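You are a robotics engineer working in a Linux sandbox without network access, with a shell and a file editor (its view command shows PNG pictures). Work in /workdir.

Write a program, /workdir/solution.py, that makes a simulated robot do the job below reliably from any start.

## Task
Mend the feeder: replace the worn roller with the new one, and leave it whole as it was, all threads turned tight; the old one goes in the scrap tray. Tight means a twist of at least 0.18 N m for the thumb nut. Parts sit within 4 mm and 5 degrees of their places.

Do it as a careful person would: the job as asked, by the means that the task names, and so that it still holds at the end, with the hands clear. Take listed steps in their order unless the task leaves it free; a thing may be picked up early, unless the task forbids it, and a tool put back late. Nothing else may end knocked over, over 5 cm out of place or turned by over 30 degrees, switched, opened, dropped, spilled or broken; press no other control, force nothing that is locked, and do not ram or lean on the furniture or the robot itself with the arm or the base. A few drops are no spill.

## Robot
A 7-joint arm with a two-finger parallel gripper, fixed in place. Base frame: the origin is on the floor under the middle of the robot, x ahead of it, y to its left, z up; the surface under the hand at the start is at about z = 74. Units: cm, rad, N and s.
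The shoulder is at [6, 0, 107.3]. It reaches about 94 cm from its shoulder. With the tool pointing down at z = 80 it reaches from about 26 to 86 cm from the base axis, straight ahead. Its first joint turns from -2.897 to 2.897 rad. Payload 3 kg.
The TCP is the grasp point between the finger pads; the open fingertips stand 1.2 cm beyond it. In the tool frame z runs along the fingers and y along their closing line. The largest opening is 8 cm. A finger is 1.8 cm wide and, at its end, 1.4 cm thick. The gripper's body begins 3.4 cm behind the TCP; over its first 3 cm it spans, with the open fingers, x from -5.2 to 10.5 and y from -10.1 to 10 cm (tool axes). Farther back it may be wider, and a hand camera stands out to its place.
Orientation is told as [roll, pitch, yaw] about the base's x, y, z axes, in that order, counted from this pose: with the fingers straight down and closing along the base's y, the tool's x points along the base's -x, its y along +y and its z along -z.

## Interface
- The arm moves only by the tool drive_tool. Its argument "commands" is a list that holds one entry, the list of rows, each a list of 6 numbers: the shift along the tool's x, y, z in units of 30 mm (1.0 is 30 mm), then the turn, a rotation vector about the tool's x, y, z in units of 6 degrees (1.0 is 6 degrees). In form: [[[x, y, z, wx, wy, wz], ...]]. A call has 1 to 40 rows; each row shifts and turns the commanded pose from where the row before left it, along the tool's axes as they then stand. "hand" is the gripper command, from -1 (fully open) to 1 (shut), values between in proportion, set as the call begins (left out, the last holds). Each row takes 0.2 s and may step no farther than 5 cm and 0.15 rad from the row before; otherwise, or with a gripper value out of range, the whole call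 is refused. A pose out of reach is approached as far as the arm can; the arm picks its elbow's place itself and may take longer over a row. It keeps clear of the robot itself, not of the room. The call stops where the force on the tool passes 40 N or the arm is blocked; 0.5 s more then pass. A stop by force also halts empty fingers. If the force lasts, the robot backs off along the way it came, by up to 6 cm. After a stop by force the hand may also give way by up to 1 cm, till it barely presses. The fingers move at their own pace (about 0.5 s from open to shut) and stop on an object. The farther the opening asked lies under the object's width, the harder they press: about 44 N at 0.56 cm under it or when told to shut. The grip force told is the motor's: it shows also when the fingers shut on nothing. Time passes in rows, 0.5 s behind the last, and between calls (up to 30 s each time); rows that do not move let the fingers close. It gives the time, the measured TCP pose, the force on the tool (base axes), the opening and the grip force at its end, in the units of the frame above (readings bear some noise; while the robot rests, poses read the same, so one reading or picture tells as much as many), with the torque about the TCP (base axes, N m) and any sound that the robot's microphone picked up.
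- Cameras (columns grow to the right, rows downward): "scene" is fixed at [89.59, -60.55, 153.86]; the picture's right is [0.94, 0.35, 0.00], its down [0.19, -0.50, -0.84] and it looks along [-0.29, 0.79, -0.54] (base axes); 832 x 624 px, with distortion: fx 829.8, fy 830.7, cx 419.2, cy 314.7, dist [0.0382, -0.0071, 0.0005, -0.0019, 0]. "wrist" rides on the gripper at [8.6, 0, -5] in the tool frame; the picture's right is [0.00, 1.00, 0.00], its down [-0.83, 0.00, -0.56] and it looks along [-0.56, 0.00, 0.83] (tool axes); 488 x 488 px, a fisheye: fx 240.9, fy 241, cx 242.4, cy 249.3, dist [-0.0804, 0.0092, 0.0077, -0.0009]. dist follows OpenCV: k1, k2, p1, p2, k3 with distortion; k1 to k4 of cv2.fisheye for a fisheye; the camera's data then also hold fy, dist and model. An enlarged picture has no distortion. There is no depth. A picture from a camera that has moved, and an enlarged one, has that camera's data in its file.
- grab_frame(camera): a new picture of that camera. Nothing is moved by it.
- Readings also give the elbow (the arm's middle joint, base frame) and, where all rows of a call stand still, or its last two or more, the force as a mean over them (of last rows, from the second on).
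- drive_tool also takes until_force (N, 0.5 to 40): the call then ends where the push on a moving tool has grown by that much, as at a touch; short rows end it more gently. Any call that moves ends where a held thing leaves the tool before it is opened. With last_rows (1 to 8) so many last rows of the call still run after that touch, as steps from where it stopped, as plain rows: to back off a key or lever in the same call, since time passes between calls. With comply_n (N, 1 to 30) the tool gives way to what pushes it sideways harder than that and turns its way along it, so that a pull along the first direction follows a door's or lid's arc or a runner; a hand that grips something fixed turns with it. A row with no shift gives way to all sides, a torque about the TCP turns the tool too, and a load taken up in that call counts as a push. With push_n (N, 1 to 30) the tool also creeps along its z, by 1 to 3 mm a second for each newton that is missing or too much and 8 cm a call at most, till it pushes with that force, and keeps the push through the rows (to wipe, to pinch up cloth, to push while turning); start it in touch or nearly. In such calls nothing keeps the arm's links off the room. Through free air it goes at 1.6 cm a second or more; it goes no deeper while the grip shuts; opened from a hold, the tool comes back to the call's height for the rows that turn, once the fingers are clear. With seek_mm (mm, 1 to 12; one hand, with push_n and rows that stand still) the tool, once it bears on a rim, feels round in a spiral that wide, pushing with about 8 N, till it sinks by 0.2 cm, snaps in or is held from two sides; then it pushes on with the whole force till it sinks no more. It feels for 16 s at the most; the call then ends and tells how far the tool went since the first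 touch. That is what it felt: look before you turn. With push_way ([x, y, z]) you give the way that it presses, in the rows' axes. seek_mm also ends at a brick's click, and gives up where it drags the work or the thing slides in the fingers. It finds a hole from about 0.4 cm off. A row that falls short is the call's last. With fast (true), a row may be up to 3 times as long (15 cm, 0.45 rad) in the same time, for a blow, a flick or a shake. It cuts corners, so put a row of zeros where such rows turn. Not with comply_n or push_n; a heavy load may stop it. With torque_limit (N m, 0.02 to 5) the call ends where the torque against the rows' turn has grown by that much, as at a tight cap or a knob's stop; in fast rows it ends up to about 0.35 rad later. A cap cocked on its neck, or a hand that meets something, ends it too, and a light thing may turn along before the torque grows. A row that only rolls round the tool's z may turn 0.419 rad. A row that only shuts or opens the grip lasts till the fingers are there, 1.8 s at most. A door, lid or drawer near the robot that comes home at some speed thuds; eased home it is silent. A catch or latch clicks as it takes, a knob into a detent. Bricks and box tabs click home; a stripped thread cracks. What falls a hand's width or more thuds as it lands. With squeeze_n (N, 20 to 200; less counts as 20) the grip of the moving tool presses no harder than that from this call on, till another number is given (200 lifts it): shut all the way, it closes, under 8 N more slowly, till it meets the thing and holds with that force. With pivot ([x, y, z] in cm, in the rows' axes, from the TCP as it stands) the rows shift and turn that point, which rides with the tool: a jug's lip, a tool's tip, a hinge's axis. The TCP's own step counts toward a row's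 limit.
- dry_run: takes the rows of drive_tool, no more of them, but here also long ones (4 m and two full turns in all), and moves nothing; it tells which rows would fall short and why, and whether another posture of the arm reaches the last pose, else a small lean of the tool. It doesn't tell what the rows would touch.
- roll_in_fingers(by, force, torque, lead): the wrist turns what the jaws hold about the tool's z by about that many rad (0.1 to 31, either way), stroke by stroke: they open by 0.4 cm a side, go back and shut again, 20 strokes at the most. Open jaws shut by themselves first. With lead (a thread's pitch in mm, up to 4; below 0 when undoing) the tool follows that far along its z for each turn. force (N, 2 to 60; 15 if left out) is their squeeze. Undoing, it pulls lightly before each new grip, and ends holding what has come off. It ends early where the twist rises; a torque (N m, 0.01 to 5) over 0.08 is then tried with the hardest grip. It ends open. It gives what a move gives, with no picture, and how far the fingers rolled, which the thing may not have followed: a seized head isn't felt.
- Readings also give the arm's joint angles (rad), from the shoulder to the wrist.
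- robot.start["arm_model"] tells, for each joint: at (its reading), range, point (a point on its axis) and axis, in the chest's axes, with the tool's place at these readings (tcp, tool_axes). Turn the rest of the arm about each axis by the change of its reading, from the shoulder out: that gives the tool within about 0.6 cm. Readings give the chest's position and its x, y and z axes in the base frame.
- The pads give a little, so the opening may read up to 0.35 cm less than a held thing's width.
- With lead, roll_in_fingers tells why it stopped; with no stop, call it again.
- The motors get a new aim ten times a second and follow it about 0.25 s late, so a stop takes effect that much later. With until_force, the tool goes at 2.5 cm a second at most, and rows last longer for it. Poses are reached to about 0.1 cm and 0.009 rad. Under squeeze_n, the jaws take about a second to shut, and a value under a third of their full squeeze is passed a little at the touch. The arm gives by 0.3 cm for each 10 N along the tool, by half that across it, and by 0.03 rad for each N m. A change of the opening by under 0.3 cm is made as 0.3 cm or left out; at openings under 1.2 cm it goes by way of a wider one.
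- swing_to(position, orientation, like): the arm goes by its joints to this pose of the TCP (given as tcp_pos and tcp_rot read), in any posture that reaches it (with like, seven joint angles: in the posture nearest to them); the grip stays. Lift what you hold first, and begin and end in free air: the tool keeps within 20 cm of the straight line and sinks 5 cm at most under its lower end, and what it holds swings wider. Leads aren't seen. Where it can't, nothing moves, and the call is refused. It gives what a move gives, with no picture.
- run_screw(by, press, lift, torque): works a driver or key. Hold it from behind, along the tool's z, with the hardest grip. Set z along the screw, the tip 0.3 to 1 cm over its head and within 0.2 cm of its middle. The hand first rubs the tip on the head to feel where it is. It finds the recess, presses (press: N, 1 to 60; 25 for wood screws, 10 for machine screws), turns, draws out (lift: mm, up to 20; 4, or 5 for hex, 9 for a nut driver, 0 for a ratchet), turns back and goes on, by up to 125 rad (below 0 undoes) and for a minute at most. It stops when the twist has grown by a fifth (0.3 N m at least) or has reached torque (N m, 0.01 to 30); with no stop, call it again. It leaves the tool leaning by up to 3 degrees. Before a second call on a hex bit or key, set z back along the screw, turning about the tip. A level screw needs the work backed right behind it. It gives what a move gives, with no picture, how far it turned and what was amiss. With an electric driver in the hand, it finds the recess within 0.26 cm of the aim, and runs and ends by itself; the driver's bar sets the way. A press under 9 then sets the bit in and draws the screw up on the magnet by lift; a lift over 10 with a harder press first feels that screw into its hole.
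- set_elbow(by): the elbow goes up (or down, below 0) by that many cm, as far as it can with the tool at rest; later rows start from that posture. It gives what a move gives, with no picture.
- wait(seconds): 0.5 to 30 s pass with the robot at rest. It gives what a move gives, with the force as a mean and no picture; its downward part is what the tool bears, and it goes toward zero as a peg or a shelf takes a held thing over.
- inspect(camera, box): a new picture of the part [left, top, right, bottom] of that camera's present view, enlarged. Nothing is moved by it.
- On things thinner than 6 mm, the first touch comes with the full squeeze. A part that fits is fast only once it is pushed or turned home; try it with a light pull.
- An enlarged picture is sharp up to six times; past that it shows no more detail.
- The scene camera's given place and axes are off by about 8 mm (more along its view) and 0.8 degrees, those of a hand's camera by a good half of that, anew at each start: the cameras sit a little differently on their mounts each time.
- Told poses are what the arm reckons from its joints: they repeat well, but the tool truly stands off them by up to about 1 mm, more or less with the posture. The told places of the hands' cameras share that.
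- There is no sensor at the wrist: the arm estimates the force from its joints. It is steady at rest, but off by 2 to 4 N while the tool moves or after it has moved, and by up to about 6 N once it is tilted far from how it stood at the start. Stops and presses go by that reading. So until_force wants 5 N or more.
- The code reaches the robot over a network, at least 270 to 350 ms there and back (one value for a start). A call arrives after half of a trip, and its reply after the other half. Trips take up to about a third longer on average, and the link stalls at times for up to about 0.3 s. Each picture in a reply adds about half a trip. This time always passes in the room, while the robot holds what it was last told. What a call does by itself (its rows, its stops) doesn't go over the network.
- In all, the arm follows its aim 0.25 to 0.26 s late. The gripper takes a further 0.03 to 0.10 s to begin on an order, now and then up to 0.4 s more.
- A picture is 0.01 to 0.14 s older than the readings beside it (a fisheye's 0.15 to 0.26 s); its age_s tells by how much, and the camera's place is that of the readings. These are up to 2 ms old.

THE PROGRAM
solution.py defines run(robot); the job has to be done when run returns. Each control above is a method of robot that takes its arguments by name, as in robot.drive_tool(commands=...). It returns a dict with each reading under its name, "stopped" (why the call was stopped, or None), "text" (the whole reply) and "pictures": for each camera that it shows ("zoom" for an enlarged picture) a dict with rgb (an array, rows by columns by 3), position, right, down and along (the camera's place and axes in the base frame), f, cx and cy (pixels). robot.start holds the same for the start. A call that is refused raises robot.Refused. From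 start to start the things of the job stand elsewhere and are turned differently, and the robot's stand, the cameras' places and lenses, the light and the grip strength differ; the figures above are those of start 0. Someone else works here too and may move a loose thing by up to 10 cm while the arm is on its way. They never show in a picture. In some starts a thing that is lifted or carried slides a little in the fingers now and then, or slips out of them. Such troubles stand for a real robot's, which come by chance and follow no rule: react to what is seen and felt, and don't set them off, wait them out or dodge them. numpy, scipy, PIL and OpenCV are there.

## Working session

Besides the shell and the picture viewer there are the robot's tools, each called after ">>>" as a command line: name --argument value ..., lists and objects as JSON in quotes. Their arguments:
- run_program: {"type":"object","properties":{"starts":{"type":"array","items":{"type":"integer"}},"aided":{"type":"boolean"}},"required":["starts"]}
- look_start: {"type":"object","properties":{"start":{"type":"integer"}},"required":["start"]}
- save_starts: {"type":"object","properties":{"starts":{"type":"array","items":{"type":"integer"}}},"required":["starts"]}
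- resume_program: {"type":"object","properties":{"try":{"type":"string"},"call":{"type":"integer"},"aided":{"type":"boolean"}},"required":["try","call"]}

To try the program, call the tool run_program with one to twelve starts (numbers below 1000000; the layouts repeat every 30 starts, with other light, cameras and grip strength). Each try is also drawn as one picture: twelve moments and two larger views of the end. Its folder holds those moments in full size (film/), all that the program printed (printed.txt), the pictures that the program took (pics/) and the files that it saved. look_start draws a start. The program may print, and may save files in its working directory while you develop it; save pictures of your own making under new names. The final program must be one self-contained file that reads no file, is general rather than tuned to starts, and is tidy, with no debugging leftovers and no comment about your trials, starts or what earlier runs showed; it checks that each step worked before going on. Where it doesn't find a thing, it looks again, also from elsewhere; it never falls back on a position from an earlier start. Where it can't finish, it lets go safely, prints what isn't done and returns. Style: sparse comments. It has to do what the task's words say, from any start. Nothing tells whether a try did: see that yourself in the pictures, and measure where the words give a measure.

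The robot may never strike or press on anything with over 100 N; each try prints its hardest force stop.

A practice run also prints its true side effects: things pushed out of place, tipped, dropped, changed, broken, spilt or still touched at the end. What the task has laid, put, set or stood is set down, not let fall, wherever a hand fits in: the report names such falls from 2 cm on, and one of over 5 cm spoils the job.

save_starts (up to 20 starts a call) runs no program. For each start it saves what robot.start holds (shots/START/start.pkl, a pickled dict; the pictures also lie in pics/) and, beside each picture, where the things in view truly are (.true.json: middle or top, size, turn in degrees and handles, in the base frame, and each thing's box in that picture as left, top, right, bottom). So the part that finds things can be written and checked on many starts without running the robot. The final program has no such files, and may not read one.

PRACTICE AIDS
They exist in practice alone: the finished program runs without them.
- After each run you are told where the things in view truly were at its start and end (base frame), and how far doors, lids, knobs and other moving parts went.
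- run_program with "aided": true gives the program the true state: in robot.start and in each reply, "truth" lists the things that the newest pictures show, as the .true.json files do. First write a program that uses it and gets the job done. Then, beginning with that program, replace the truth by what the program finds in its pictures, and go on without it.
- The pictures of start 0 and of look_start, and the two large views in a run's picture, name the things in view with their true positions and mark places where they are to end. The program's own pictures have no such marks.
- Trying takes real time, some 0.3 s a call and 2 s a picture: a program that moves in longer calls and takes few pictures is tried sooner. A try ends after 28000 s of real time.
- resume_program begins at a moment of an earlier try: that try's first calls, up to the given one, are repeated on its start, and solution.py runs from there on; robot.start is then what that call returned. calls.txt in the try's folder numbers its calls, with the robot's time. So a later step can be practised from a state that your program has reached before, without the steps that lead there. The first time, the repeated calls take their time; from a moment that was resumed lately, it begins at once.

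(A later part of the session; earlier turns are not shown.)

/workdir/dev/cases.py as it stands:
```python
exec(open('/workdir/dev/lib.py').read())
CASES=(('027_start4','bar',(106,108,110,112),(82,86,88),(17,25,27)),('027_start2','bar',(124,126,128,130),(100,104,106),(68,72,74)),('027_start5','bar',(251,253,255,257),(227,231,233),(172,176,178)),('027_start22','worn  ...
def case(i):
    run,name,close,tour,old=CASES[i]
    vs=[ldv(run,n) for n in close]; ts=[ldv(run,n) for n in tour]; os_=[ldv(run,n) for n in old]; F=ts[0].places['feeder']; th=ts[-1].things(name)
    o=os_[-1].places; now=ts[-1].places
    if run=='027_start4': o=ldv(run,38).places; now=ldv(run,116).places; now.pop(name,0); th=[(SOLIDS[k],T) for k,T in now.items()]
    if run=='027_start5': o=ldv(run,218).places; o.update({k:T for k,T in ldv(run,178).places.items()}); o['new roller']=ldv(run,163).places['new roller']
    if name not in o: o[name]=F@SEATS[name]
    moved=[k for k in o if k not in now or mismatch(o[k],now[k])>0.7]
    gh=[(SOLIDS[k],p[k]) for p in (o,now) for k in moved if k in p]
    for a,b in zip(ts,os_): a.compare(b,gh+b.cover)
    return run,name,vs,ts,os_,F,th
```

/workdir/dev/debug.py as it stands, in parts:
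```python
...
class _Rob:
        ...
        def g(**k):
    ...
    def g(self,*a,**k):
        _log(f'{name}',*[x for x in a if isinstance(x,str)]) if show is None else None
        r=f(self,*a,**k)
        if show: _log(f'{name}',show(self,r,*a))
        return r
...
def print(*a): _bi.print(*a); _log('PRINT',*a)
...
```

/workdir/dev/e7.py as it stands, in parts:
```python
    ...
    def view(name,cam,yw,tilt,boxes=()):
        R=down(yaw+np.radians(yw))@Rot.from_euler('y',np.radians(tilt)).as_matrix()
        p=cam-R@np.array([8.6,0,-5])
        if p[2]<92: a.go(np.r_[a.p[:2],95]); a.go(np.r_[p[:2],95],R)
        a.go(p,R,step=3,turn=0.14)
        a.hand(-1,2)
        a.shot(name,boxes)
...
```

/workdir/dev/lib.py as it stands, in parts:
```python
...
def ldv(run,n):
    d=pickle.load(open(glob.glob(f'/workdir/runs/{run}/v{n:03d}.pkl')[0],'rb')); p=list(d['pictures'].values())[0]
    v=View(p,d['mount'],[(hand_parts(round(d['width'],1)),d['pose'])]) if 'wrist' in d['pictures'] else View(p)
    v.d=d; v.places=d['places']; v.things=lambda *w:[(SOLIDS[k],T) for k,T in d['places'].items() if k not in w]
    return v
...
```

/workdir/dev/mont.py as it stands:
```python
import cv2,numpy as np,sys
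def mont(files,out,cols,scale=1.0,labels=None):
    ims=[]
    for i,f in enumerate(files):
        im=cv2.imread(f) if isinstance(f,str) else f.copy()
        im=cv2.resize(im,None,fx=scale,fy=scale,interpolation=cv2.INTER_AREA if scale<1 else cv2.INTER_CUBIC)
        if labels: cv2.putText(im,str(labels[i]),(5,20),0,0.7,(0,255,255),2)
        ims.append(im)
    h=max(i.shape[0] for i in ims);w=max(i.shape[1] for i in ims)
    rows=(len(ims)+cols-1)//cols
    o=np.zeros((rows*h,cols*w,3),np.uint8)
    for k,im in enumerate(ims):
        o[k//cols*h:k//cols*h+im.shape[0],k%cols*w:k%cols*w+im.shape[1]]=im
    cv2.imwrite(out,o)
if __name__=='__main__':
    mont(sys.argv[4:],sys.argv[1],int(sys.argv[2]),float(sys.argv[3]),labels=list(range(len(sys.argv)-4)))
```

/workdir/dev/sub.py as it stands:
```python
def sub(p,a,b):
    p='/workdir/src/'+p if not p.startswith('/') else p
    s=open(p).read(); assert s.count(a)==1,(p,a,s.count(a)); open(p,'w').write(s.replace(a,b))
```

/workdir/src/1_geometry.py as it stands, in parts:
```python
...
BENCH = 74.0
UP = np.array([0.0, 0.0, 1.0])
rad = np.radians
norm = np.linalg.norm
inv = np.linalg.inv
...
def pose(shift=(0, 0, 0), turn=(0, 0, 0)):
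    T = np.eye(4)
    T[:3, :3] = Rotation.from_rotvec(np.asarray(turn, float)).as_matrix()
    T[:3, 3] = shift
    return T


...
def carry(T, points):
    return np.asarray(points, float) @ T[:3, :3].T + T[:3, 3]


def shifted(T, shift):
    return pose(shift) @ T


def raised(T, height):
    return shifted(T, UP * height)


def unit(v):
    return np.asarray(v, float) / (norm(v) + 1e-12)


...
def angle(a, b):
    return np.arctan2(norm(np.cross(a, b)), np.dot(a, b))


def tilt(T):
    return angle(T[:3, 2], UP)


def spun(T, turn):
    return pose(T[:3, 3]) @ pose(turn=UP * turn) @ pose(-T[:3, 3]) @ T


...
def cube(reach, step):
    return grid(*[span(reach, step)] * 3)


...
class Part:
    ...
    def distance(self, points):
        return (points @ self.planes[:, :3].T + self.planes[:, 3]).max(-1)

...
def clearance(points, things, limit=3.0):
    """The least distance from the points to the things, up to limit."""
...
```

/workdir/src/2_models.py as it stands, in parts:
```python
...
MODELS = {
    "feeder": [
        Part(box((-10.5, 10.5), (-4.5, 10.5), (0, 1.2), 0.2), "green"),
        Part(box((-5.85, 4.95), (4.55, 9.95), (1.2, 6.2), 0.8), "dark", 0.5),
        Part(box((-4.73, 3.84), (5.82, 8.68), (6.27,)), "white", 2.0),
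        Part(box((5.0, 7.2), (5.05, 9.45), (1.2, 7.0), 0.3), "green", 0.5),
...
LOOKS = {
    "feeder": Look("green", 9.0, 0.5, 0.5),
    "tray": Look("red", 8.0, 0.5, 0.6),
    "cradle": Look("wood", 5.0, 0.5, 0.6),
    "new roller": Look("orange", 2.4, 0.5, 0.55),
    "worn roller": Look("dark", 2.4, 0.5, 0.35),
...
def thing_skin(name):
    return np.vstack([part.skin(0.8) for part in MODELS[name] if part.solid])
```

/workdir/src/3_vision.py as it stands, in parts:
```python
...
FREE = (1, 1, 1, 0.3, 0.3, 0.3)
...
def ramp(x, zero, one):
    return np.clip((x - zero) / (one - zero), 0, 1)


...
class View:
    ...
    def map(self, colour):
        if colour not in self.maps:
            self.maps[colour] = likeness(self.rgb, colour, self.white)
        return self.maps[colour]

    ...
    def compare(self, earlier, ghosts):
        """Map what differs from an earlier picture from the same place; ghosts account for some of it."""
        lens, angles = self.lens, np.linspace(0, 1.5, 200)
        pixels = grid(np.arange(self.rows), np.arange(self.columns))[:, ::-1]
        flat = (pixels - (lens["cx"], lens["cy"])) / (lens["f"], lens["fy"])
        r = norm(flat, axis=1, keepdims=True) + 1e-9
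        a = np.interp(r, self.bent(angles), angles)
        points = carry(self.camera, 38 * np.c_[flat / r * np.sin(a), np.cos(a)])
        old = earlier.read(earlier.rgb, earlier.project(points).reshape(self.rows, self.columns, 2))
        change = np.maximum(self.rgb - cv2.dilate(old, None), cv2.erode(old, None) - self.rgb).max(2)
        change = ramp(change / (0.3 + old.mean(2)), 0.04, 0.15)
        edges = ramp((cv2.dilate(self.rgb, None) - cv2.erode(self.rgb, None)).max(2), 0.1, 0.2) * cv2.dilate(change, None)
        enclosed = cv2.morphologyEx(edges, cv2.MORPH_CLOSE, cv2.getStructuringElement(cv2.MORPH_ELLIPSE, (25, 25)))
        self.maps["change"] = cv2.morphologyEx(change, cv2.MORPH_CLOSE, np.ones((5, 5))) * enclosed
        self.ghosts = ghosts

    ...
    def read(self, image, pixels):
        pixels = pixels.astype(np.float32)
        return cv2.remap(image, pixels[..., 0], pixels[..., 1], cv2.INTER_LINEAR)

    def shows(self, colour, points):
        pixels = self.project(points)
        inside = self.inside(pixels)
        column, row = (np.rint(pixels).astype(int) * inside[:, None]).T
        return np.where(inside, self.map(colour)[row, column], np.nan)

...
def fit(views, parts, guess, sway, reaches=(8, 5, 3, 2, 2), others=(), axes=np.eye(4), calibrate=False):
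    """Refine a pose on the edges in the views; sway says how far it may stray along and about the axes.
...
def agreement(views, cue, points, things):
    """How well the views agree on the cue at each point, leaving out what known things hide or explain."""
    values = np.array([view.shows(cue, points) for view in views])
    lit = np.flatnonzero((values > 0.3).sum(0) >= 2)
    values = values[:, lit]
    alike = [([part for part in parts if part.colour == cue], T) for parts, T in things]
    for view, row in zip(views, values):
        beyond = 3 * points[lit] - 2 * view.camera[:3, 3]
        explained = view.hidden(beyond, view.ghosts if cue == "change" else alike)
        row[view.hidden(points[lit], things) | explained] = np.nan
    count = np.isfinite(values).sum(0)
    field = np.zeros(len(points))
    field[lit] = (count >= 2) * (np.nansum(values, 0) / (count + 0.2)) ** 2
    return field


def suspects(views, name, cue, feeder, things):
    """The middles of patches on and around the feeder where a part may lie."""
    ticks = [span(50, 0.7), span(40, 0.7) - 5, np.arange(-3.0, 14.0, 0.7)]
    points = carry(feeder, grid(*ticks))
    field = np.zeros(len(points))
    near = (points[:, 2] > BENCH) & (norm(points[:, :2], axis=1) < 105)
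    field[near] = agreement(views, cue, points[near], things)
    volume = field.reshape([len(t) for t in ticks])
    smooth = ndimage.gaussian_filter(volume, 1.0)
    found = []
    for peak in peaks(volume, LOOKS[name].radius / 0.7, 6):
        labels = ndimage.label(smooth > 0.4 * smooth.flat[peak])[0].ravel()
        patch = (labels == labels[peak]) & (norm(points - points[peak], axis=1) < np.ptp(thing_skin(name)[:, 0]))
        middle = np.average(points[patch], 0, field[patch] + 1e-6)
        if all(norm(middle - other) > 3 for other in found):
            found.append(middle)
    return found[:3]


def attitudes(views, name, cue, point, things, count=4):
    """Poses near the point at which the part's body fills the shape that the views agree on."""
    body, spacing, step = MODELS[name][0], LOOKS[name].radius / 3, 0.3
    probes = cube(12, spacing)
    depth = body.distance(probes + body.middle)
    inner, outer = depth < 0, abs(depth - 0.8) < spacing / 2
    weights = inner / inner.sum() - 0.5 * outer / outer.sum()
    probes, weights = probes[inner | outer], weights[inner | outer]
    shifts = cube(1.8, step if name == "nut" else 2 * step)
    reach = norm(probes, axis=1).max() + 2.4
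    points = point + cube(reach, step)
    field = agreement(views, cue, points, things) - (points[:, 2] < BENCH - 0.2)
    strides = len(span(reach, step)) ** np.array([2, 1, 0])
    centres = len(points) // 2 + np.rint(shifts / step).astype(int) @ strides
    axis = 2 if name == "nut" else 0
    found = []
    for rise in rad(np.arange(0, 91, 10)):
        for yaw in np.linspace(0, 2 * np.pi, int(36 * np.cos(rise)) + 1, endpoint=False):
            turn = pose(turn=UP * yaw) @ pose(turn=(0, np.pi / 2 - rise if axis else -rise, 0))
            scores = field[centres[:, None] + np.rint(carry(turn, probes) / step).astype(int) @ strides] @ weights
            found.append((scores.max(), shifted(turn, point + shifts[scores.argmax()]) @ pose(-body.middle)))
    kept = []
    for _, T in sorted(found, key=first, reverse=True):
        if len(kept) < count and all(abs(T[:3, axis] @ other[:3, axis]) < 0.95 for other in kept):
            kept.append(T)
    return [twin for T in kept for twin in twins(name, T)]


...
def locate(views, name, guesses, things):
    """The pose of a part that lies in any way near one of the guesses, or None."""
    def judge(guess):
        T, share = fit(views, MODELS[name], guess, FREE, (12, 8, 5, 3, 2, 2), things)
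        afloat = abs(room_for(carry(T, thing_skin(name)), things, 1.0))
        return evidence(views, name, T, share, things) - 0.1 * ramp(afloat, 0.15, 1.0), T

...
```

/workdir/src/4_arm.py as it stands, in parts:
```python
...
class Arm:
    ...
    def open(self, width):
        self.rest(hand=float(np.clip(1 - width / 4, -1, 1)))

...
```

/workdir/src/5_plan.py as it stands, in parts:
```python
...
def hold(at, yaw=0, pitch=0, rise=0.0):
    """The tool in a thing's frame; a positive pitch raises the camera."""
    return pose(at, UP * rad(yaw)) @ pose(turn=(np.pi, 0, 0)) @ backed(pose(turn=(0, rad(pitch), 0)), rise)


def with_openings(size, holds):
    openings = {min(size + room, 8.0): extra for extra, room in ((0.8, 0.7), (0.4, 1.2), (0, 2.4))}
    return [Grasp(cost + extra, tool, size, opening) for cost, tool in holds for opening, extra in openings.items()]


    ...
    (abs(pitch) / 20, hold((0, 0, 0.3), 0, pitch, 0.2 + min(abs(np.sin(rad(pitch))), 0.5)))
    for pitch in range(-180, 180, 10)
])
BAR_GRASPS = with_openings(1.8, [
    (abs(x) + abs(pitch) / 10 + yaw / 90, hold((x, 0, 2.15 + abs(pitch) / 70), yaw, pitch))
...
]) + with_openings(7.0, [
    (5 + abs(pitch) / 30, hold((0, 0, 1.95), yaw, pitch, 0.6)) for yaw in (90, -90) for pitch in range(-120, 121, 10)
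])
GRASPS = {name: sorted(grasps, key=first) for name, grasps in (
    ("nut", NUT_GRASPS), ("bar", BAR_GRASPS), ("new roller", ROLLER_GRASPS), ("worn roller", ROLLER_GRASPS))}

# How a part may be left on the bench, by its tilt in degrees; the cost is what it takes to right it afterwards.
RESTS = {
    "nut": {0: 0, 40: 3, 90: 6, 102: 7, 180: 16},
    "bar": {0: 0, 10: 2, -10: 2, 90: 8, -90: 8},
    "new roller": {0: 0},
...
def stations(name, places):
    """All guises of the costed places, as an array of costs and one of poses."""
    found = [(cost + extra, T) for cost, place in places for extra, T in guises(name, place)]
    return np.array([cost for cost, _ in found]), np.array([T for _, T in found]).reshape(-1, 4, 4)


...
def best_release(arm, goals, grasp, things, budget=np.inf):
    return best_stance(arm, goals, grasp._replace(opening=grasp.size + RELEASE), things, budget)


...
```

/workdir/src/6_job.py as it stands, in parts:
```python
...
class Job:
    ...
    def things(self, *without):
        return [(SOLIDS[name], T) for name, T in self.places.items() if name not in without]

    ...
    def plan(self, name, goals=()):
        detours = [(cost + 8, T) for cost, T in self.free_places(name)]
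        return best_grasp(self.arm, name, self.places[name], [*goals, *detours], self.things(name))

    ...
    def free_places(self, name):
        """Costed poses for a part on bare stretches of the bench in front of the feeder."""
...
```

View /workdir/dev/m.png

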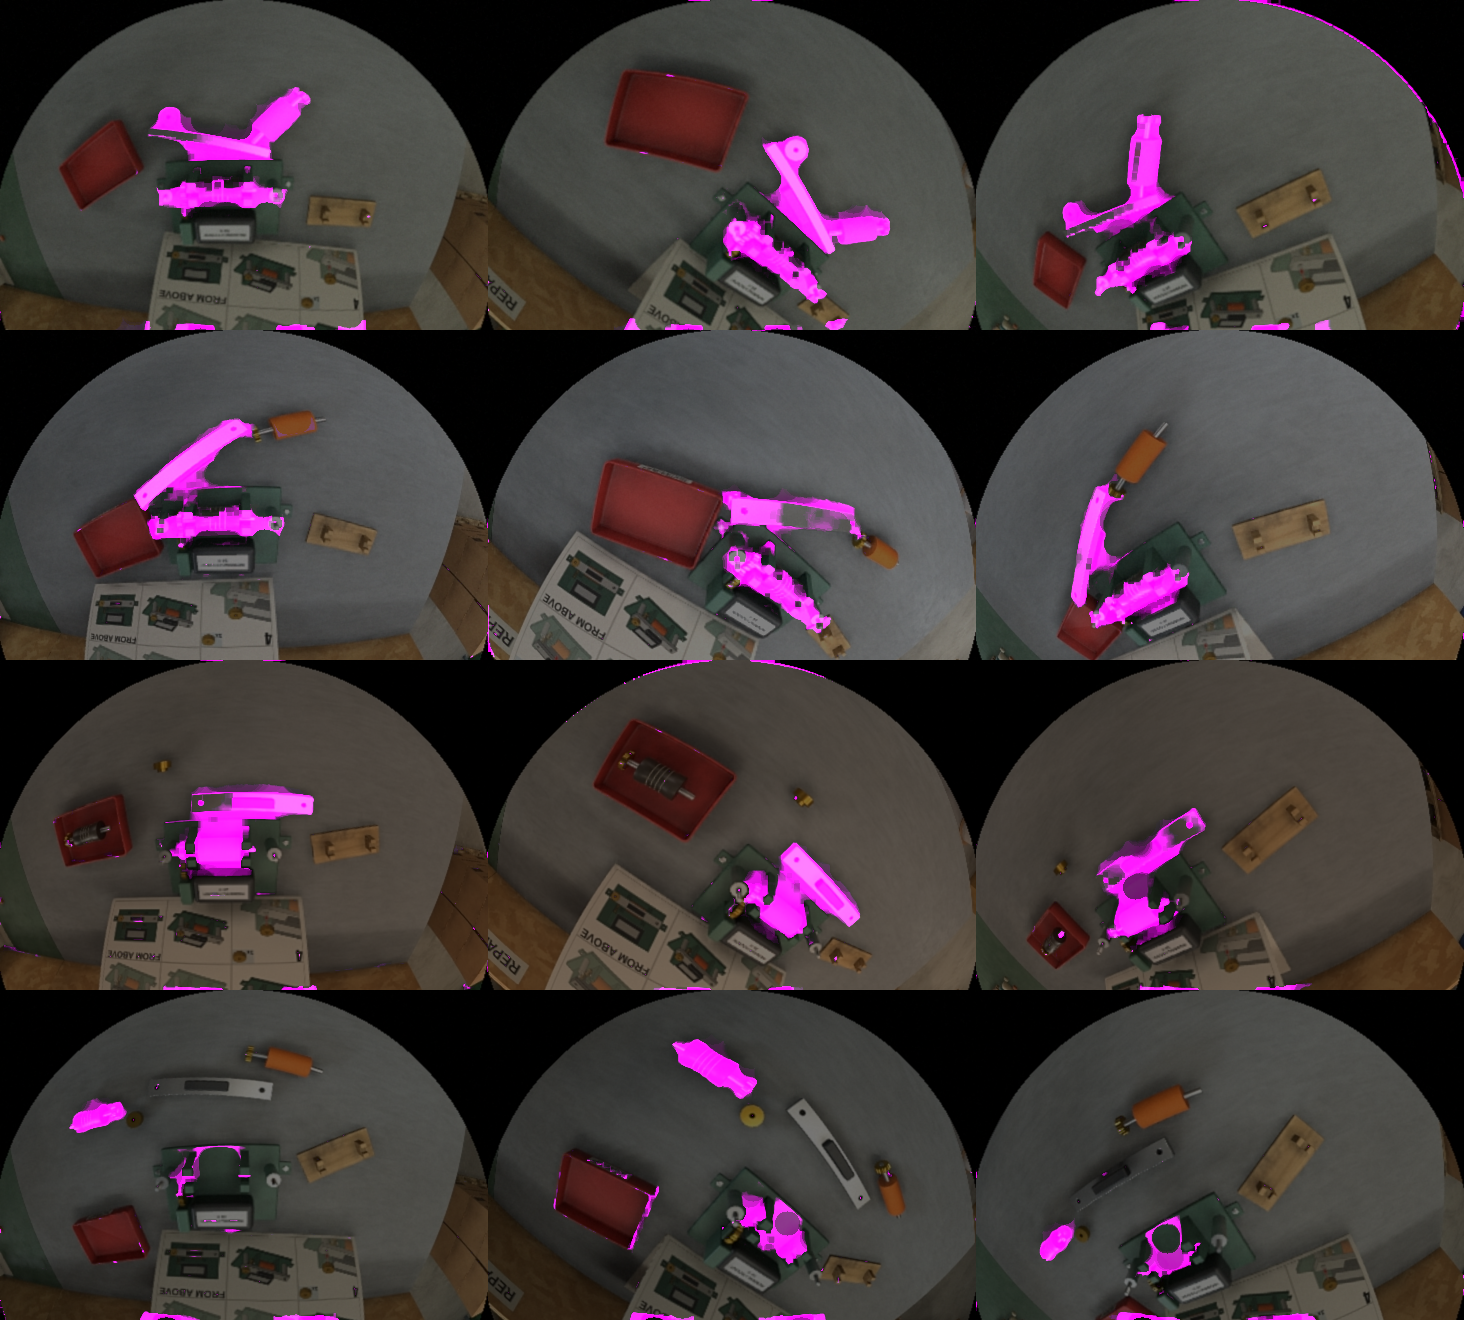

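```bash
cd /workdir && cat > /tmp/ed.py <<'EOF'
exec(open('/workdir/dev/sub.py').read())
sub('3_vision.py','''        change = ramp(change / (0.3 + old.mean(2)), 0.04, 0.15)
        edges = ramp((cv2.dilate(self.rgb, None) - cv2.erode(self.rgb, None)).max(2), 0.1, 0.2) * cv2.dilate(change, None)
        enclosed = cv2.morphologyEx(edges, cv2.MORPH_CLOSE, cv2.getStructuringElement(cv2.MORPH_ELLIPSE, (25, 25)))
        self.maps["change"] = cv2.morphologyEx(change, cv2.MORPH_CLOSE, np.ones((5, 5))) * enclosed
''','''        change = cv2.dilate(ramp(change / (0.3 + old.mean(2)), 0.04, 0.15), None)
        edges = change * ramp((cv2.dilate(self.rgb, None) - cv2.erode(self.rgb, None)).max(2), 0.1, 0.2)
        disc = cv2.getStructuringElement(cv2.MORPH_ELLIPSE, (25, 25))
        self.maps["change"] = cv2.morphologyEx(edges, cv2.MORPH_CLOSE, disc) * (0.6 + 0.4 * change)
''')
sub('3_vision.py','''    body, spacing, step = MODELS[name][0], LOOKS[name].radius / 3, 0.3
    probes = cube(12, spacing)
    depth = body.distance(probes + body.middle)
    inner, outer = depth < 0, abs(depth - 0.8) < spacing / 2
    weights = inner / inner.sum() - 0.5 * outer / outer.sum()
    probes, weights = probes[inner | outer], weights[inner | outer]
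    shifts = cube(1.8, step if name == "nut" else 2 * step)
    reach = norm(probes, axis=1).max() + 2.4
    points = point + cube(reach, step)
    field = agreement(views, cue, points, things) - (points[:, 2] < BENCH - 0.2)
''','''    body, step = MODELS[name][0], LOOKS[name].radius / 4
    probes = cube(12, 1.5 * step)
    depth = body.distance(probes + body.middle)
    inner, outer = depth < 0, abs(depth - 0.9) < 0.6 * step
    weights = inner / inner.sum() - 0.5 * outer / outer.sum()
    probes, weights = probes[inner | outer], weights[inner | outer]
    shifts = cube(6 * step, step if name == "nut" else 2 * step)
    reach = norm(probes, axis=1).max() + 7 * step
    points = point + cube(reach, step)
    field, above = np.full(len(points), -1.0), points[:, 2] > BENCH - 0.2
    field[above] = agreement(views, cue, points[above], things)
''')
EOF
python3 /tmp/ed.py; cat > dev/t6.py <<'EOF'
exec(open('/workdir/dev/cases.py').read())
for i in map(int,sys.argv[1:]):
    run,name,vs,ts,os_,F,th=case(i)
    t=time.time(); S=suspects(ts,name,'change',F,th); print(run,carry(inv(F),S).round(1).tolist(),round(time.time()-t,1))
    t=time.time(); G=attitudes(ts,name,'change',S[0],th); print([(inv(F)@g)[:3,[3,0]].T.round(2).tolist() for g in G[::len(G)//4]],round(time.time()-t,1))
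    G=[fit(ts,MODELS[name],T,FREE,(10,6,3),th) for T in G]; print(np.sort(np.round([g[1] for g in G],2))[-5:],round(time.time()-t,1))
    T=locate(vs or ts,name,[g[0] for g in G],th)
    if T is not None: print((inv(F)@T)[:3].T.round(2).tolist(),fit(vs or ts,MODELS[name],T,FREE,others=th)[1],round(time.time()-t,1))
EOF
(python3 dev/t6.py 0 1 > /tmp/a.txt 2>&1 & python3 dev/t6.py 2 3 > /tmp/b.txt 2>&1; wait); cat /tmp/a.txt /tmp/b.txt
```

```text
027_start4 [[-1.8, -8.7, 3.9], [5.2, 3.2, 6.2]] 1.7
[[[1.69, -8.01, 0.86], [-0.95, 0.31, -0.0]], [[-2.55, -6.59, 0.86], [-1.0, -0.02, -0.0]], [[-3.96, -8.01, 0.86], [-0.94, -0.35, -0.0]], [[-6.09, -8.71, 0.86], [-0.77, -0.64, -0.0]]] 4.2
[0.58 0.59 0.59 0.62 0.64] 8.1
[[-0.97, 0.24, 0.0], [0.0, 0.01, 1.0], [0.24, 0.97, -0.01], [2.27, -8.42, 1.6]] 0.7420494699646644 29.4
027_start2 [[5.9, -8.1, 3.7], [6.0, 2.7, 6.8]] 1.0
[[[6.65, -8.83, 0.69], [0.82, 0.58, 0.0]], [[3.82, -8.83, 0.69], [0.58, 0.82, 0.0]], [[6.66, -7.42, 0.69], [0.96, 0.27, 0.0]], [[3.82, -10.24, 3.69], [0.78, 0.53, 0.34]]] 2.4
[0.64 0.64 0.72 0.73 0.73] 6.6
[[0.82, 0.55, 0.16], [0.54, -0.65, -0.54], [-0.19, 0.53, -0.83], [4.55, -9.54, 3.06]] 0.8972067039106145 30.7
027_start5 [[-4.1, -6.7, 4.5]] 1.7
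[[[-6.91, -6.73, 1.54], [0.98, 0.09, 0.17]], [[-5.49, -6.73, 1.54], [-0.98, -0.09, 0.17]], [[-5.49, -5.31, 1.54], [0.89, 0.42, 0.17]], [[-6.91, -8.14, 6.54], [0.76, -0.09, 0.64]]] 4.1
[0.49 0.5  0.5  0.51 0.58] 8.2
[[-1.0, 0.01, -0.0], [-0.01, -1.0, -0.0], [-0.0, -0.0, 1.0], [-5.56, -7.63, 0.69]] 0.8472584856396866 42.0
027_start22 [[22.5, -13.3, 3.8], [1.5, -4.1, 3.1], [-16.4, 17.6, 12.9]] 0.6
[[[26.12, -13.34, 2.65], [-0.62, -0.17, 0.77]], [[24.92, -13.33, 2.65], [0.0, -0.0, 1.0]], [[26.12, -13.34, 2.65], [-0.62, 0.17, 0.77]], [[24.92, -13.33, 2.65], [0.62, 0.17, 0.77]]] 0.2
[0.38 0.4  0.46 0.49 0.54] 0.7
[[0.16, -0.02, -0.99], [0.95, -0.25, 0.16], [-0.25, -0.97, -0.02], [26.93, -13.25, -0.11]] 0.5265700483091788 2.8
```

```bash
cd /workdir && cat > /tmp/ed.py <<'EOF'
exec(open('/workdir/dev/sub.py').read())
sub('3_vision.py','''    field, above = np.full(len(points), -1.0), points[:, 2] > BENCH - 0.2
    field[above] = agreement(views, cue, points[above], things)
''','''    field = agreement(views, cue, points, things)
''')
sub('3_vision.py','''            scores = field[centres[:, None] + np.rint(carry(turn, probes) / step).astype(int) @ strides] @ weights
            found.append((scores.max(), shifted(turn, point + shifts[scores.argmax()]) @ pose(-body.middle)))
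''','''            T = shifted(turn, point) @ pose(-body.middle)
            lowest = carry(T, thing_skin(name))[:, 2].min() + shifts[:, 2] - BENCH
            scores = field[centres[:, None] + np.rint(carry(turn, probes) / step).astype(int) @ strides] @ weights
            scores -= ramp(lowest, -step, -3) + 0.05 * ramp(lowest, step, 3) + 0.1 * rise * (name != "nut")
            found.append((scores.max(), shifted(T, shifts[scores.argmax()])))
''')
sub('3_vision.py','''things) - 0.1 * ramp(afloat, 0.15, 1.0), T''','''things) - 0.12 * max(afloat - 0.15, 0), T''')
sub('3_vision.py','''    field[near] = agreement(views, cue, points[near], things)
''','''    field[near] = agreement(views, cue, points[near], things)
''')
sub('3_vision.py','''    values = np.array([view.shows(cue, points) for view in views])
    lit = np.flatnonzero((values > 0.3).sum(0) >= 2)
''','''    values = np.array([view.shows(cue, points) for view in views])
    lit = np.flatnonzero(((values > 0.3).sum(0) >= 2) & (points[:, 2] > BENCH))
''')
sub('3_vision.py','''    field = np.zeros(len(points))
    near = (points[:, 2] > BENCH) & (norm(points[:, :2], axis=1) < 105)
    field[near] = agreement(views, cue, points[near], things)
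''','''    field = agreement(views, cue, points, things) * (norm(points[:, :2], axis=1) < 105)
''')
EOF
python3 /tmp/ed.py; (python3 dev/t6.py 0 1 > /tmp/a.txt 2>&1 & python3 dev/t6.py 2 3 > /tmp/b.txt 2>&1; wait); cat /tmp/a.txt /tmp/b.txt
```

```text
027_start4 [[-1.8, -8.7, 3.9], [5.2, 3.2, 6.2]] 1.3
[[[1.69, -8.01, 0.86], [-0.95, 0.31, -0.0]], [[-2.55, -6.59, 0.86], [-1.0, -0.02, -0.0]], [[-3.96, -8.01, 0.86], [0.9, 0.43, 0.0]], [[-6.09, -8.71, 2.86], [-0.7, -0.7, 0.17]]] 4.2
[0.58 0.59 0.59 0.62 0.64] 8.5
[[-0.97, 0.24, 0.0], [0.0, 0.01, 1.0], [0.24, 0.97, -0.01], [2.27, -8.42, 1.6]] 0.7420494699646644 30.5
027_start2 [[5.9, -8.1, 3.7], [6.0, 2.7, 6.8]] 1.0
[[[6.65, -8.83, 0.69], [0.82, 0.58, 0.0]], [[3.82, -10.24, 3.69], [0.78, 0.53, 0.34]], [[3.82, -8.83, 0.69], [0.58, 0.82, 0.0]], [[6.66, -7.42, 0.69], [0.96, 0.27, 0.0]]] 3.0
[0.64 0.64 0.72 0.73 0.73] 7.1
[[0.82, 0.55, 0.16], [0.54, -0.65, -0.54], [-0.19, 0.53, -0.83], [4.55, -9.54, 3.06]] 0.8972067039106145 29.6
027_start5 [[-4.1, -6.7, 4.5]] 2.6
[[[-6.2, -6.02, 1.54], [-0.98, -0.19, -0.0]], [[-6.2, -7.43, 2.54], [0.98, -0.09, 0.17]], [[-7.61, -7.43, 5.54], [0.87, -0.0, 0.5]], [[-3.37, -7.43, 2.54], [-0.98, 0.09, 0.17]]] 3.9
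[0.67 0.8  0.83 0.86 0.92] 8.1
[[1.0, -0.01, 0.0], [0.01, 1.0, 0.0], [-0.0, -0.0, 1.0], [-5.56, -7.63, 0.69]] 0.8444444444444444 31.6
027_start22 [[22.5, -13.3, 3.8], [1.5, -4.1, 3.1], [-16.4, 17.6, 12.9]] 1.3
[[[26.12, -13.34, 1.45], [-0.99, -0.13, 0.0]], [[26.12, -13.34, 2.65], [-0.94, -0.09, 0.34]], [[24.92, -13.33, 2.65], [0.94, 0.09, 0.34]], [[26.12, -13.34, 1.45], [-0.98, 0.21, 0.0]]] 0.2
[0.48 0.5  0.61 0.64 0.74] 0.7
[[-1.0, -0.02, -0.0], [0.02, -0.92, -0.39], [0.0, -0.39, 0.92], [24.54, -13.33, 1.92]] 0.7516339869281046 2.7
```

```bash
cd /workdir && cat > /tmp/ed.py <<'EOF'
exec(open('/workdir/dev/sub.py').read())
sub('5_plan.py','''    for pitch in range(-180, 180, 10)
])
''','''    for pitch in range(-180, 180, 10)
] + [(abs(pitch) / 20, hold((0, 0, -0.7), 0, pitch)) for pitch in range(-175, 180, 5) if abs(pitch) > 120])
''')
EOF
python3 /tmp/ed.py; cat > dev/t8.py <<'EOF'
exec(open('/workdir/dev/lib.py').read())
def mk(run,drop):
    fs=sorted(glob.glob(f'/workdir/runs/{run}/v*.pkl')); ns=[int(f[-7:-4]) for f in fs]
    vs=[ldv(run,n) for n in ns[1:14]]
    j=Job.__new__(Job); a=Arm.__new__(Arm); a.shoulder=np.array([6,0,107.3]); a.blocked=[]; j.arm=a
    j.places=dict(vs[-1].places); j.overview=vs[0]; j.shunned=[]; j.held=None
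    for k in drop: j.places.pop(k,None)
    return j
def settle(name,T):
    t=np.degrees(tilt(T))
    want=(0 if t<45 else 102 if t<140 else 180) if name=='nut' else (0 if t<30 else 90 if t<120 else 146)
    ax=unit(np.cross(UP,T[:3,2])); T=pose(T[:3,3],ax*rad(want-t))@pose(-T[:3,3])@T
    return raised(T,BENCH-carry(T,thing_skin(name))[:,2].min())
rng=np.random.default_rng(int(sys.argv[3])); name=sys.argv[1]; lean=float(sys.argv[2])
for run in sorted(os.path.basename(r) for r in glob.glob('/workdir/runs/026_*')):
    j=mk(run,['nut'] if name=='bar' else []); F=j.places['feeder']
    while True:
        T=F@pose((rng.uniform(-15,15),rng.uniform(-22,-6),0),UP*rng.uniform(0,7))@pose(turn=(rad(lean),0,0)); T=raised(T,BENCH-carry(T,thing_skin(name))[:,2].min())
        if clearance(carry(T,thing_skin(name)),j.things(name))>0.5: break
    out=[f'{run} at {carry(inv(F),T[:3,3]).round(0)[:2]}']; t0=time.time()
    seat=raised(j.seat(name),0.73*(name=='nut')); goals=[(0.0,seat)]+([(4.0,spun(seat,np.pi))] if name=='bar' else [])
    for it in range(5):
        j.places[name]=T; p=j.plan(name,goals)
        if p is None: out.append('NOPLAN'); break
        g,tool=p; out.append(f'[tilt {np.degrees(tilt(T)):.0f} lean {np.degrees(angle(tool[:3,2],-UP)):.0f} size {g.size}]')
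        if best_release(j.arm,stations(name,goals),g,j.things(name))[1] is not None: out.append('SEAT'); break
        _,tool,goal=best_release(j.arm,stations(name,j.free_places(name)),g,j.things(name)); T=settle(name,goal)
    print(*out,f'{time.time()-t0:.0f}s',flush=True)
EOF
(timeout 500 python3 dev/t8.py nut 180 1 > /tmp/a.txt 2>&1 & timeout 500 python3 dev/t8.py bar 90 1 > /tmp/b.txt 2>&1; wait); cat /tmp/a.txt /tmp/b.txt
```

```text
026_start10 at [ 0. -7.] [tilt 180 lean 50 size 3.1] [tilt 102 lean 22 size 3.1] [tilt 102 lean 22 size 3.1] [tilt 102 lean 22 size 3.1] [tilt 102 lean 22 size 3.1] 8s
026_start14 at [-14. -10.] [tilt 180 lean 50 size 3.1] [tilt 102 lean 32 size 3.1] [tilt 0 lean 0 size 3.1] SEAT 4s
026_start21 at [-5. -9.] [tilt 180 lean 50 size 3.1] [tilt 102 lean 22 size 3.1] [tilt 102 lean 22 size 3.1] [tilt 102 lean 22 size 3.1] [tilt 102 lean 22 size 3.1] 6s
026_start22 at [ -1. -20.] [tilt 180 lean 50 size 3.1] [tilt 102 lean 22 size 3.1] [tilt 102 lean 22 size 3.1] [tilt 102 lean 22 size 3.1] [tilt 102 lean 22 size 3.1] 5s
026_start23 at [ -9. -18.] [tilt 180 lean 50 size 3.1] [tilt 102 lean 2 size 3.1] [tilt 102 lean 2 size 3.1] [tilt 102 lean 2 size 3.1] [tilt 102 lean 2 size 3.1] 5s
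026_start24 at [ -7. -14.] [tilt 180 lean 50 size 3.1] [tilt 102 lean 22 size 3.1] [tilt 102 lean 22 size 3.1] [tilt 102 lean 22 size 3.1] [tilt 102 lean 22 size 3.1] 5s
026_start26 at [ 14. -10.] [tilt 180 lean 25 size 3.1] [tilt 102 lean 42 size 3.1] SEAT 3s
026_start27 at [ -7. -19.] [tilt 180 lean 50 size 3.1] [tilt 102 lean 22 size 3.1] [tilt 102 lean 22 size 3.1] [tilt 102 lean 22 size 3.1] [tilt 102 lean 22 size 3.1] 5s
026_start28 at [  0. -20.] [tilt 180 lean 50 size 3.1] [tilt 102 lean 22 size 3.1] [tilt 102 lean 22 size 3.1] [tilt 102 lean 22 size 3.1] [tilt 102 lean 22 size 3.1] 6s
026_start29 at [  8. -12.] [tilt 180 lean 50 size 3.1] [tilt 102 lean 22 size 3.1] [tilt 102 lean 22 size 3.1] [tilt 102 lean 22 size 3.1] [tilt 102 lean 22 size 3.1] 6s
026_start3 at [-14. -14.] [tilt 180 lean 50 size 3.1] [tilt 102 lean 22 size 3.1] [tilt 102 lean 22 size 3.1] [tilt 102 lean 22 size 3.1] [tilt 102 lean 22 size 3.1] 6s
026_start9 at [-13. -12.] [tilt 180 lean 50 size 3.1] [tilt 102 lean 22 size 3.1] [tilt 102 lean 22 size 3.1] [tilt 102 lean 22 size 3.1] [tilt 102 lean 22 size 3.1] 6s
026_start10 at [ 13. -17.] [tilt 90 lean 30 size 7.0] SEAT 0s
026_start14 at [ -1. -20.] [tilt 90 lean 40 size 7.0] SEAT 1s
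026_start21 at [ -9. -18.] [tilt 90 lean 50 size 7.0] SEAT 0s
026_start22 at [ -7. -14.] [tilt 90 lean 30 size 7.0] SEAT 1s
026_start23 at [ -7. -19.] [tilt 90 lean 30 size 7.0] SEAT 0s
026_start24 at [  0. -20.] [tilt 90 lean 50 size 7.0] SEAT 0s
026_start26 at [-14. -14.] [tilt 90 lean 30 size 7.0] SEAT 0s
026_start27 at [-13. -12.] [tilt 90 lean 50 size 7.0] SEAT 0s
026_start28 at [  3. -18.] [tilt 90 lean 50 size 7.0] SEAT 1s
026_start29 at [  9. -19.] [tilt 90 lean 50 size 7.0] SEAT 1s
026_start3 at [ -9. -21.] [tilt 90 lean 50 size 7.0] SEAT 0s
026_start9 at [ -7. -22.] [tilt 90 lean 50 size 7.0] SEAT 0s
```

```bash
cd /workdir && cat > /tmp/ed.py <<'EOF'
exec(open('/workdir/dev/sub.py').read())
sub('5_plan.py','''{0: 0, 40: 3, 90: 6, 102: 7, 180: 16}''','''{0: 0, 40: 3, 90: 18, 102: 19, 180: 36}''')
sub('5_plan.py','''{0: 0, 10: 2, -10: 2, 90: 8, -90: 8}''','''{0: 0, 10: 2, -10: 2, 90: 18, -90: 18}''')
EOF
python3 /tmp/ed.py; (timeout 500 python3 dev/t8.py nut 180 1 > /tmp/a.txt 2>&1 & timeout 500 python3 dev/t8.py bar 146 1 > /tmp/b.txt 2>&1; wait); cat /tmp/a.txt /tmp/b.txt;  (timeout 500 python3 dev/t8.py nut 102 2 > /tmp/a.txt 2>&1 & timeout 500 python3 dev/t8.py bar -90 3 > /tmp/b.txt 2>&1; wait); cat /tmp/a.txt /tmp/b.txt
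```

```text
026_start10 at [ 0. -7.] [tilt 180 lean 50 size 3.1] [tilt 102 lean 22 size 3.1] [tilt 0 lean 0 size 3.1] SEAT 5s
026_start14 at [-14. -10.] [tilt 180 lean 50 size 3.1] [tilt 102 lean 32 size 3.1] [tilt 0 lean 0 size 3.1] SEAT 4s
026_start21 at [-5. -9.] [tilt 180 lean 50 size 3.1] [tilt 102 lean 22 size 3.1] [tilt 0 lean 0 size 3.1] SEAT 4s
026_start22 at [ -1. -20.] [tilt 180 lean 50 size 3.1] [tilt 102 lean 22 size 3.1] [tilt 0 lean 0 size 3.1] SEAT 3s
026_start23 at [ -9. -18.] [tilt 180 lean 50 size 3.1] [tilt 102 lean 27 size 3.1] [tilt 0 lean 0 size 3.1] SEAT 3s
026_start24 at [ -7. -14.] [tilt 180 lean 50 size 3.1] [tilt 102 lean 22 size 3.1] [tilt 0 lean 0 size 3.1] SEAT 3s
026_start26 at [ 14. -10.] [tilt 180 lean 25 size 3.1] [tilt 102 lean 42 size 3.1] SEAT 3s
026_start27 at [ -7. -19.] [tilt 180 lean 50 size 3.1] [tilt 102 lean 22 size 3.1] [tilt 0 lean 0 size 3.1] SEAT 3s
026_start28 at [  0. -20.] [tilt 180 lean 50 size 3.1] [tilt 102 lean 22 size 3.1] [tilt 0 lean 0 size 3.1] SEAT 3s
026_start29 at [  8. -12.] [tilt 180 lean 50 size 3.1] [tilt 102 lean 22 size 3.1] [tilt 0 lean 0 size 3.1] SEAT 3s
026_start3 at [-14. -14.] [tilt 180 lean 50 size 3.1] [tilt 102 lean 22 size 3.1] [tilt 0 lean 0 size 3.1] SEAT 2s
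026_start9 at [-13. -12.] [tilt 180 lean 50 size 3.1] [tilt 102 lean 22 size 3.1] [tilt 0 lean 0 size 3.1] SEAT 3s
026_start10 at [ 13. -17.] NOPLAN 0s
026_start14 at [ -1. -20.] NOPLAN 0s
026_start21 at [ -9. -18.] NOPLAN 0s
026_start22 at [ -7. -14.] NOPLAN 0s
026_start23 at [ -7. -19.] NOPLAN 0s
026_start24 at [  0. -20.] NOPLAN 0s
026_start26 at [-14. -14.] NOPLAN 0s
026_start27 at [-13. -12.] NOPLAN 0s
026_start28 at [  3. -18.] NOPLAN 0s
026_start29 at [  9. -19.] NOPLAN 0s
026_start3 at [ -9. -21.] NOPLAN 0s
026_start9 at [ -7. -22.] NOPLAN 0s
026_start10 at [ -7. -17.] [tilt 102 lean 52 size 3.1] SEAT 1s
026_start14 at [-12. -12.] [tilt 102 lean 42 size 3.1] SEAT 1s
026_start21 at [ -9. -21.] [tilt 102 lean 52 size 3.1] SEAT 0s
026_start22 at [  5. -13.] [tilt 102 lean 32 size 3.1] [tilt 0 lean 0 size 3.1] SEAT 2s
026_start23 at [ -2. -11.] [tilt 102 lean 22 size 3.1] [tilt 0 lean 0 size 3.1] SEAT 2s
026_start24 at [ 4. -7.] NOPLAN 1s
026_start26 at [ -3. -19.] [tilt 102 lean 42 size 3.1] SEAT 0s
026_start27 at [ 0. -8.] [tilt 102 lean 27 size 3.1] [tilt 0 lean 0 size 3.1] SEAT 1s
026_start28 at [-5. -7.] [tilt 102 lean 18 size 3.1] [tilt 102 lean 22 size 3.1] [tilt 0 lean 0 size 3.1] SEAT 3s
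026_start29 at [  6. -20.] [tilt 102 lean 32 size 3.1] [tilt 0 lean 0 size 3.1] SEAT 2s
026_start3 at [-9. -8.] NOPLAN 1s
026_start9 at [ 10. -12.] [tilt 102 lean 22 size 3.1] [tilt 0 lean 0 size 3.1] SEAT 2s
026_start10 at [  2. -20.] [tilt 90 lean 50 size 7.0] SEAT 0s
026_start14 at [ -1. -19.] [tilt 90 lean 40 size 7.0] SEAT 0s
026_start21 at [-12. -16.] [tilt 90 lean 30 size 7.0] SEAT 0s
026_start22 at [ 14. -17.] [tilt 90 lean 30 size 7.0] SEAT 0s
026_start23 at [  6. -17.] [tilt 90 lean 40 size 7.0] SEAT 0s
026_start24 at [ 14. -17.] [tilt 90 lean 50 size 7.0] SEAT 0s
026_start26 at [  8. -22.] [tilt 90 lean 50 size 7.0] SEAT 0s
026_start27 at [ -4. -21.] [tilt 90 lean 30 size 7.0] SEAT 0s
026_start28 at [ 13. -19.] [tilt 90 lean 30 size 7.0] SEAT 0s
026_start29 at [ 10. -16.] [tilt 90 lean 30 size 7.0] SEAT 0s
026_start3 at [-11. -11.] [tilt 90 lean 50 size 7.0] SEAT 0s
026_start9 at [ 11. -18.] [tilt 90 lean 30 size 7.0] SEAT 0s
```

```bash
cd /workdir && cat > /tmp/ed.py <<'EOF'
exec(open('/workdir/dev/sub.py').read())
sub('5_plan.py','''] + [(abs(pitch) / 20, hold((0, 0, -0.7), 0, pitch)) for pitch in range(-175, 180, 5) if abs(pitch) > 120])
''','''] + [
    (abs(pitch) / 20, hold((0, 0, -0.7), 0, pitch)) for pitch in range(-175, 180, 5) if abs(pitch) > 120
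]) + with_openings(1.8, [(9, pose(turn=(np.pi / 2, 0, 0)) @ hold((0, 0, 0.3), yaw)) for yaw in (0, 180)])
''')
sub('5_plan.py','''for pitch in range(-120, 121, 10)
])
''','''for pitch in range(-120, 121, 10)
]) + with_openings(3.2, [
    (9 + abs(pitch) / 10, pose((x, 0, z), (rad(roll), 0, 0)) @ hold((0, 0, 0.3), yaw, pitch))
    for roll, z in ((90, 0.9), (-90, 0.9), (180, 0)) for x in (0, -2, 2) for yaw in (0, 180) for pitch in (0, 20, -20)
])
''')
sub('5_plan.py','''90: 18, -90: 18}''','''90: 18, -90: 18, 155: 30, -155: 30}''')
EOF
python3 /tmp/ed.py; sed -i 's/90 if t<120 else 146)/90 if t<160 else 180)/' dev/t8.py; (timeout 500 python3 dev/t8.py nut 102 2 > /tmp/a.txt 2>&1 & timeout 500 python3 dev/t8.py bar 180 1 > /tmp/b.txt 2>&1; wait); cat /tmp/a.txt /tmp/b.txt;  sed -i 's/rng.uniform(-22,-6)/rng.uniform(-11,-5)/' dev/t8.py; (timeout 500 python3 dev/t8.py nut 102 4 > /tmp/a.txt 2>&1 & timeout 500 python3 dev/t8.py bar -90 3 > /tmp/b.txt 2>&1; wait); cat /tmp/a.txt /tmp/b.txt
```

```text
026_start10 at [ -7. -17.] [tilt 102 lean 52 size 3.1] SEAT 1s
026_start14 at [-12. -12.] [tilt 102 lean 42 size 3.1] SEAT 1s
026_start21 at [ -9. -21.] [tilt 102 lean 52 size 3.1] SEAT 0s
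026_start22 at [  5. -13.] [tilt 102 lean 32 size 3.1] [tilt 0 lean 0 size 3.1] SEAT 2s
026_start23 at [ -2. -11.] [tilt 102 lean 22 size 3.1] [tilt 0 lean 0 size 3.1] SEAT 2s
026_start24 at [ 4. -7.] [tilt 102 lean 19 size 1.8] [tilt 102 lean 52 size 3.1] SEAT 2s
026_start26 at [ -3. -19.] [tilt 102 lean 42 size 3.1] SEAT 1s
026_start27 at [ 0. -8.] [tilt 102 lean 27 size 3.1] [tilt 0 lean 0 size 3.1] SEAT 2s
026_start28 at [-5. -7.] [tilt 102 lean 18 size 3.1] [tilt 102 lean 22 size 3.1] [tilt 0 lean 0 size 3.1] SEAT 4s
026_start29 at [  6. -20.] [tilt 102 lean 32 size 3.1] [tilt 0 lean 0 size 3.1] SEAT 3s
026_start3 at [-9. -8.] [tilt 102 lean 12 size 1.8] [tilt 102 lean 52 size 3.1] SEAT 2s
026_start9 at [ 10. -12.] [tilt 102 lean 22 size 3.1] [tilt 0 lean 0 size 3.1] SEAT 3s
026_start10 at [ 13. -17.] [tilt 180 lean 0 size 3.2] [tilt 90 lean 20 size 7.0] [tilt 90 lean 20 size 7.0] [tilt 90 lean 20 size 7.0] [tilt 90 lean 20 size 7.0] 5s
026_start14 at [-14. -10.] [tilt 180 lean 0 size 3.2] [tilt 90 lean 40 size 7.0] SEAT 2s
026_start21 at [ -1. -20.] [tilt 180 lean 0 size 3.2] [tilt 90 lean 30 size 7.0] SEAT 1s
026_start22 at [ -9. -18.] [tilt 180 lean 0 size 3.2] [tilt 90 lean 30 size 7.0] SEAT 1s
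026_start23 at [ -7. -14.] [tilt 180 lean 0 size 3.2] [tilt 90 lean 30 size 7.0] SEAT 2s
026_start24 at [ -7. -19.] [tilt 180 lean 0 size 3.2] [tilt 90 lean 30 size 7.0] SEAT 1s
026_start26 at [  0. -20.] [tilt 180 lean 0 size 3.2] [tilt 90 lean 30 size 7.0] SEAT 2s
026_start27 at [  8. -12.] [tilt 180 lean 0 size 3.2] [tilt 90 lean 20 size 7.0] [tilt 90 lean 20 size 7.0] [tilt 90 lean 20 size 7.0] [tilt 90 lean 20 size 7.0] 5s
026_start28 at [-14. -14.] [tilt 180 lean 0 size 3.2] [tilt 90 lean 30 size 7.0] SEAT 2s
026_start29 at [-13. -12.] [tilt 180 lean 0 size 3.2] [tilt 90 lean 20 size 7.0] [tilt 90 lean 20 size 7.0] [tilt 90 lean 20 size 7.0] [tilt 90 lean 20 size 7.0] 4s
026_start3 at [  3. -18.] [tilt 180 lean 0 size 3.2] [tilt 90 lean 30 size 7.0] SEAT 1s
026_start9 at [  0. -14.] [tilt 180 lean 0 size 3.2] [tilt 90 lean 30 size 7.0] SEAT 1s
026_start10 at [13. -8.] [tilt 102 lean 32 size 3.1] [tilt 0 lean 0 size 3.1] SEAT 2s
026_start14 at [-13.  -7.] [tilt 102 lean 8 size 3.1] [tilt 102 lean 22 size 3.1] [tilt 0 lean 0 size 3.1] SEAT 4s
026_start21 at [  9. -10.] [tilt 102 lean 52 size 3.1] SEAT 1s
026_start22 at [-2. -6.] [tilt 102 lean 52 size 3.1] SEAT 1s
026_start23 at [-10.  -7.] [tilt 102 lean 52 size 3.1] SEAT 0s
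026_start24 at [13. -7.] [tilt 102 lean 32 size 3.1] [tilt 0 lean 0 size 3.1] SEAT 2s
026_start26 at [-0. -8.] [tilt 102 lean 8 size 3.1] [tilt 102 lean 32 size 3.1] [tilt 0 lean 0 size 3.1] SEAT 3s
026_start27 at [14. -9.] [tilt 102 lean 19 size 3.1] [tilt 0 lean 0 size 3.1] SEAT 2s
026_start28 at [ 1. -7.] [tilt 102 lean 32 size 3.1] [tilt 0 lean 0 size 3.1] SEAT 1s
026_start29 at [ 2. -9.] [tilt 102 lean 32 size 3.1] [tilt 0 lean 0 size 3.1] SEAT 1s
026_start3 at [-0. -7.] [tilt 102 lean 18 size 3.1] [tilt 102 lean 22 size 3.1] [tilt 0 lean 0 size 3.1] SEAT 2s
026_start9 at [-8. -7.] [tilt 102 lean 52 size 3.1] SEAT 0s
026_start10 at [  2. -10.] [tilt 90 lean 50 size 7.0] SEAT 0s
026_start14 at [  2. -10.] [tilt 90 lean 30 size 7.0] SEAT 1s
026_start21 at [ 8. -9.] NOPLAN 0s
026_start22 at [-3. -9.] [tilt 90 lean 0 size 7.0] [tilt 90 lean 50 size 7.0] SEAT 1s
026_start23 at [  2. -10.] [tilt 90 lean 50 size 7.0] SEAT 0s
026_start24 at [-10.  -8.] [tilt 90 lean 50 size 7.0] SEAT 0s
026_start26 at [  1. -11.] [tilt 90 lean 10 size 7.0] [tilt 90 lean 30 size 7.0] SEAT 1s
026_start27 at [  0. -10.] [tilt 90 lean 50 size 7.0] SEAT 0s
026_start28 at [ 11. -10.] [tilt 90 lean 0 size 3.2] [tilt 90 lean 30 size 7.0] SEAT 2s
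026_start29 at [ 0. -9.] [tilt 90 lean 50 size 7.0] SEAT 0s
026_start3 at [ 13. -10.] [tilt 90 lean 10 size 7.0] [tilt 90 lean 30 size 7.0] SEAT 1s
026_start9 at [-3. -9.] [tilt 90 lean 50 size 7.0] SEAT 0s
```

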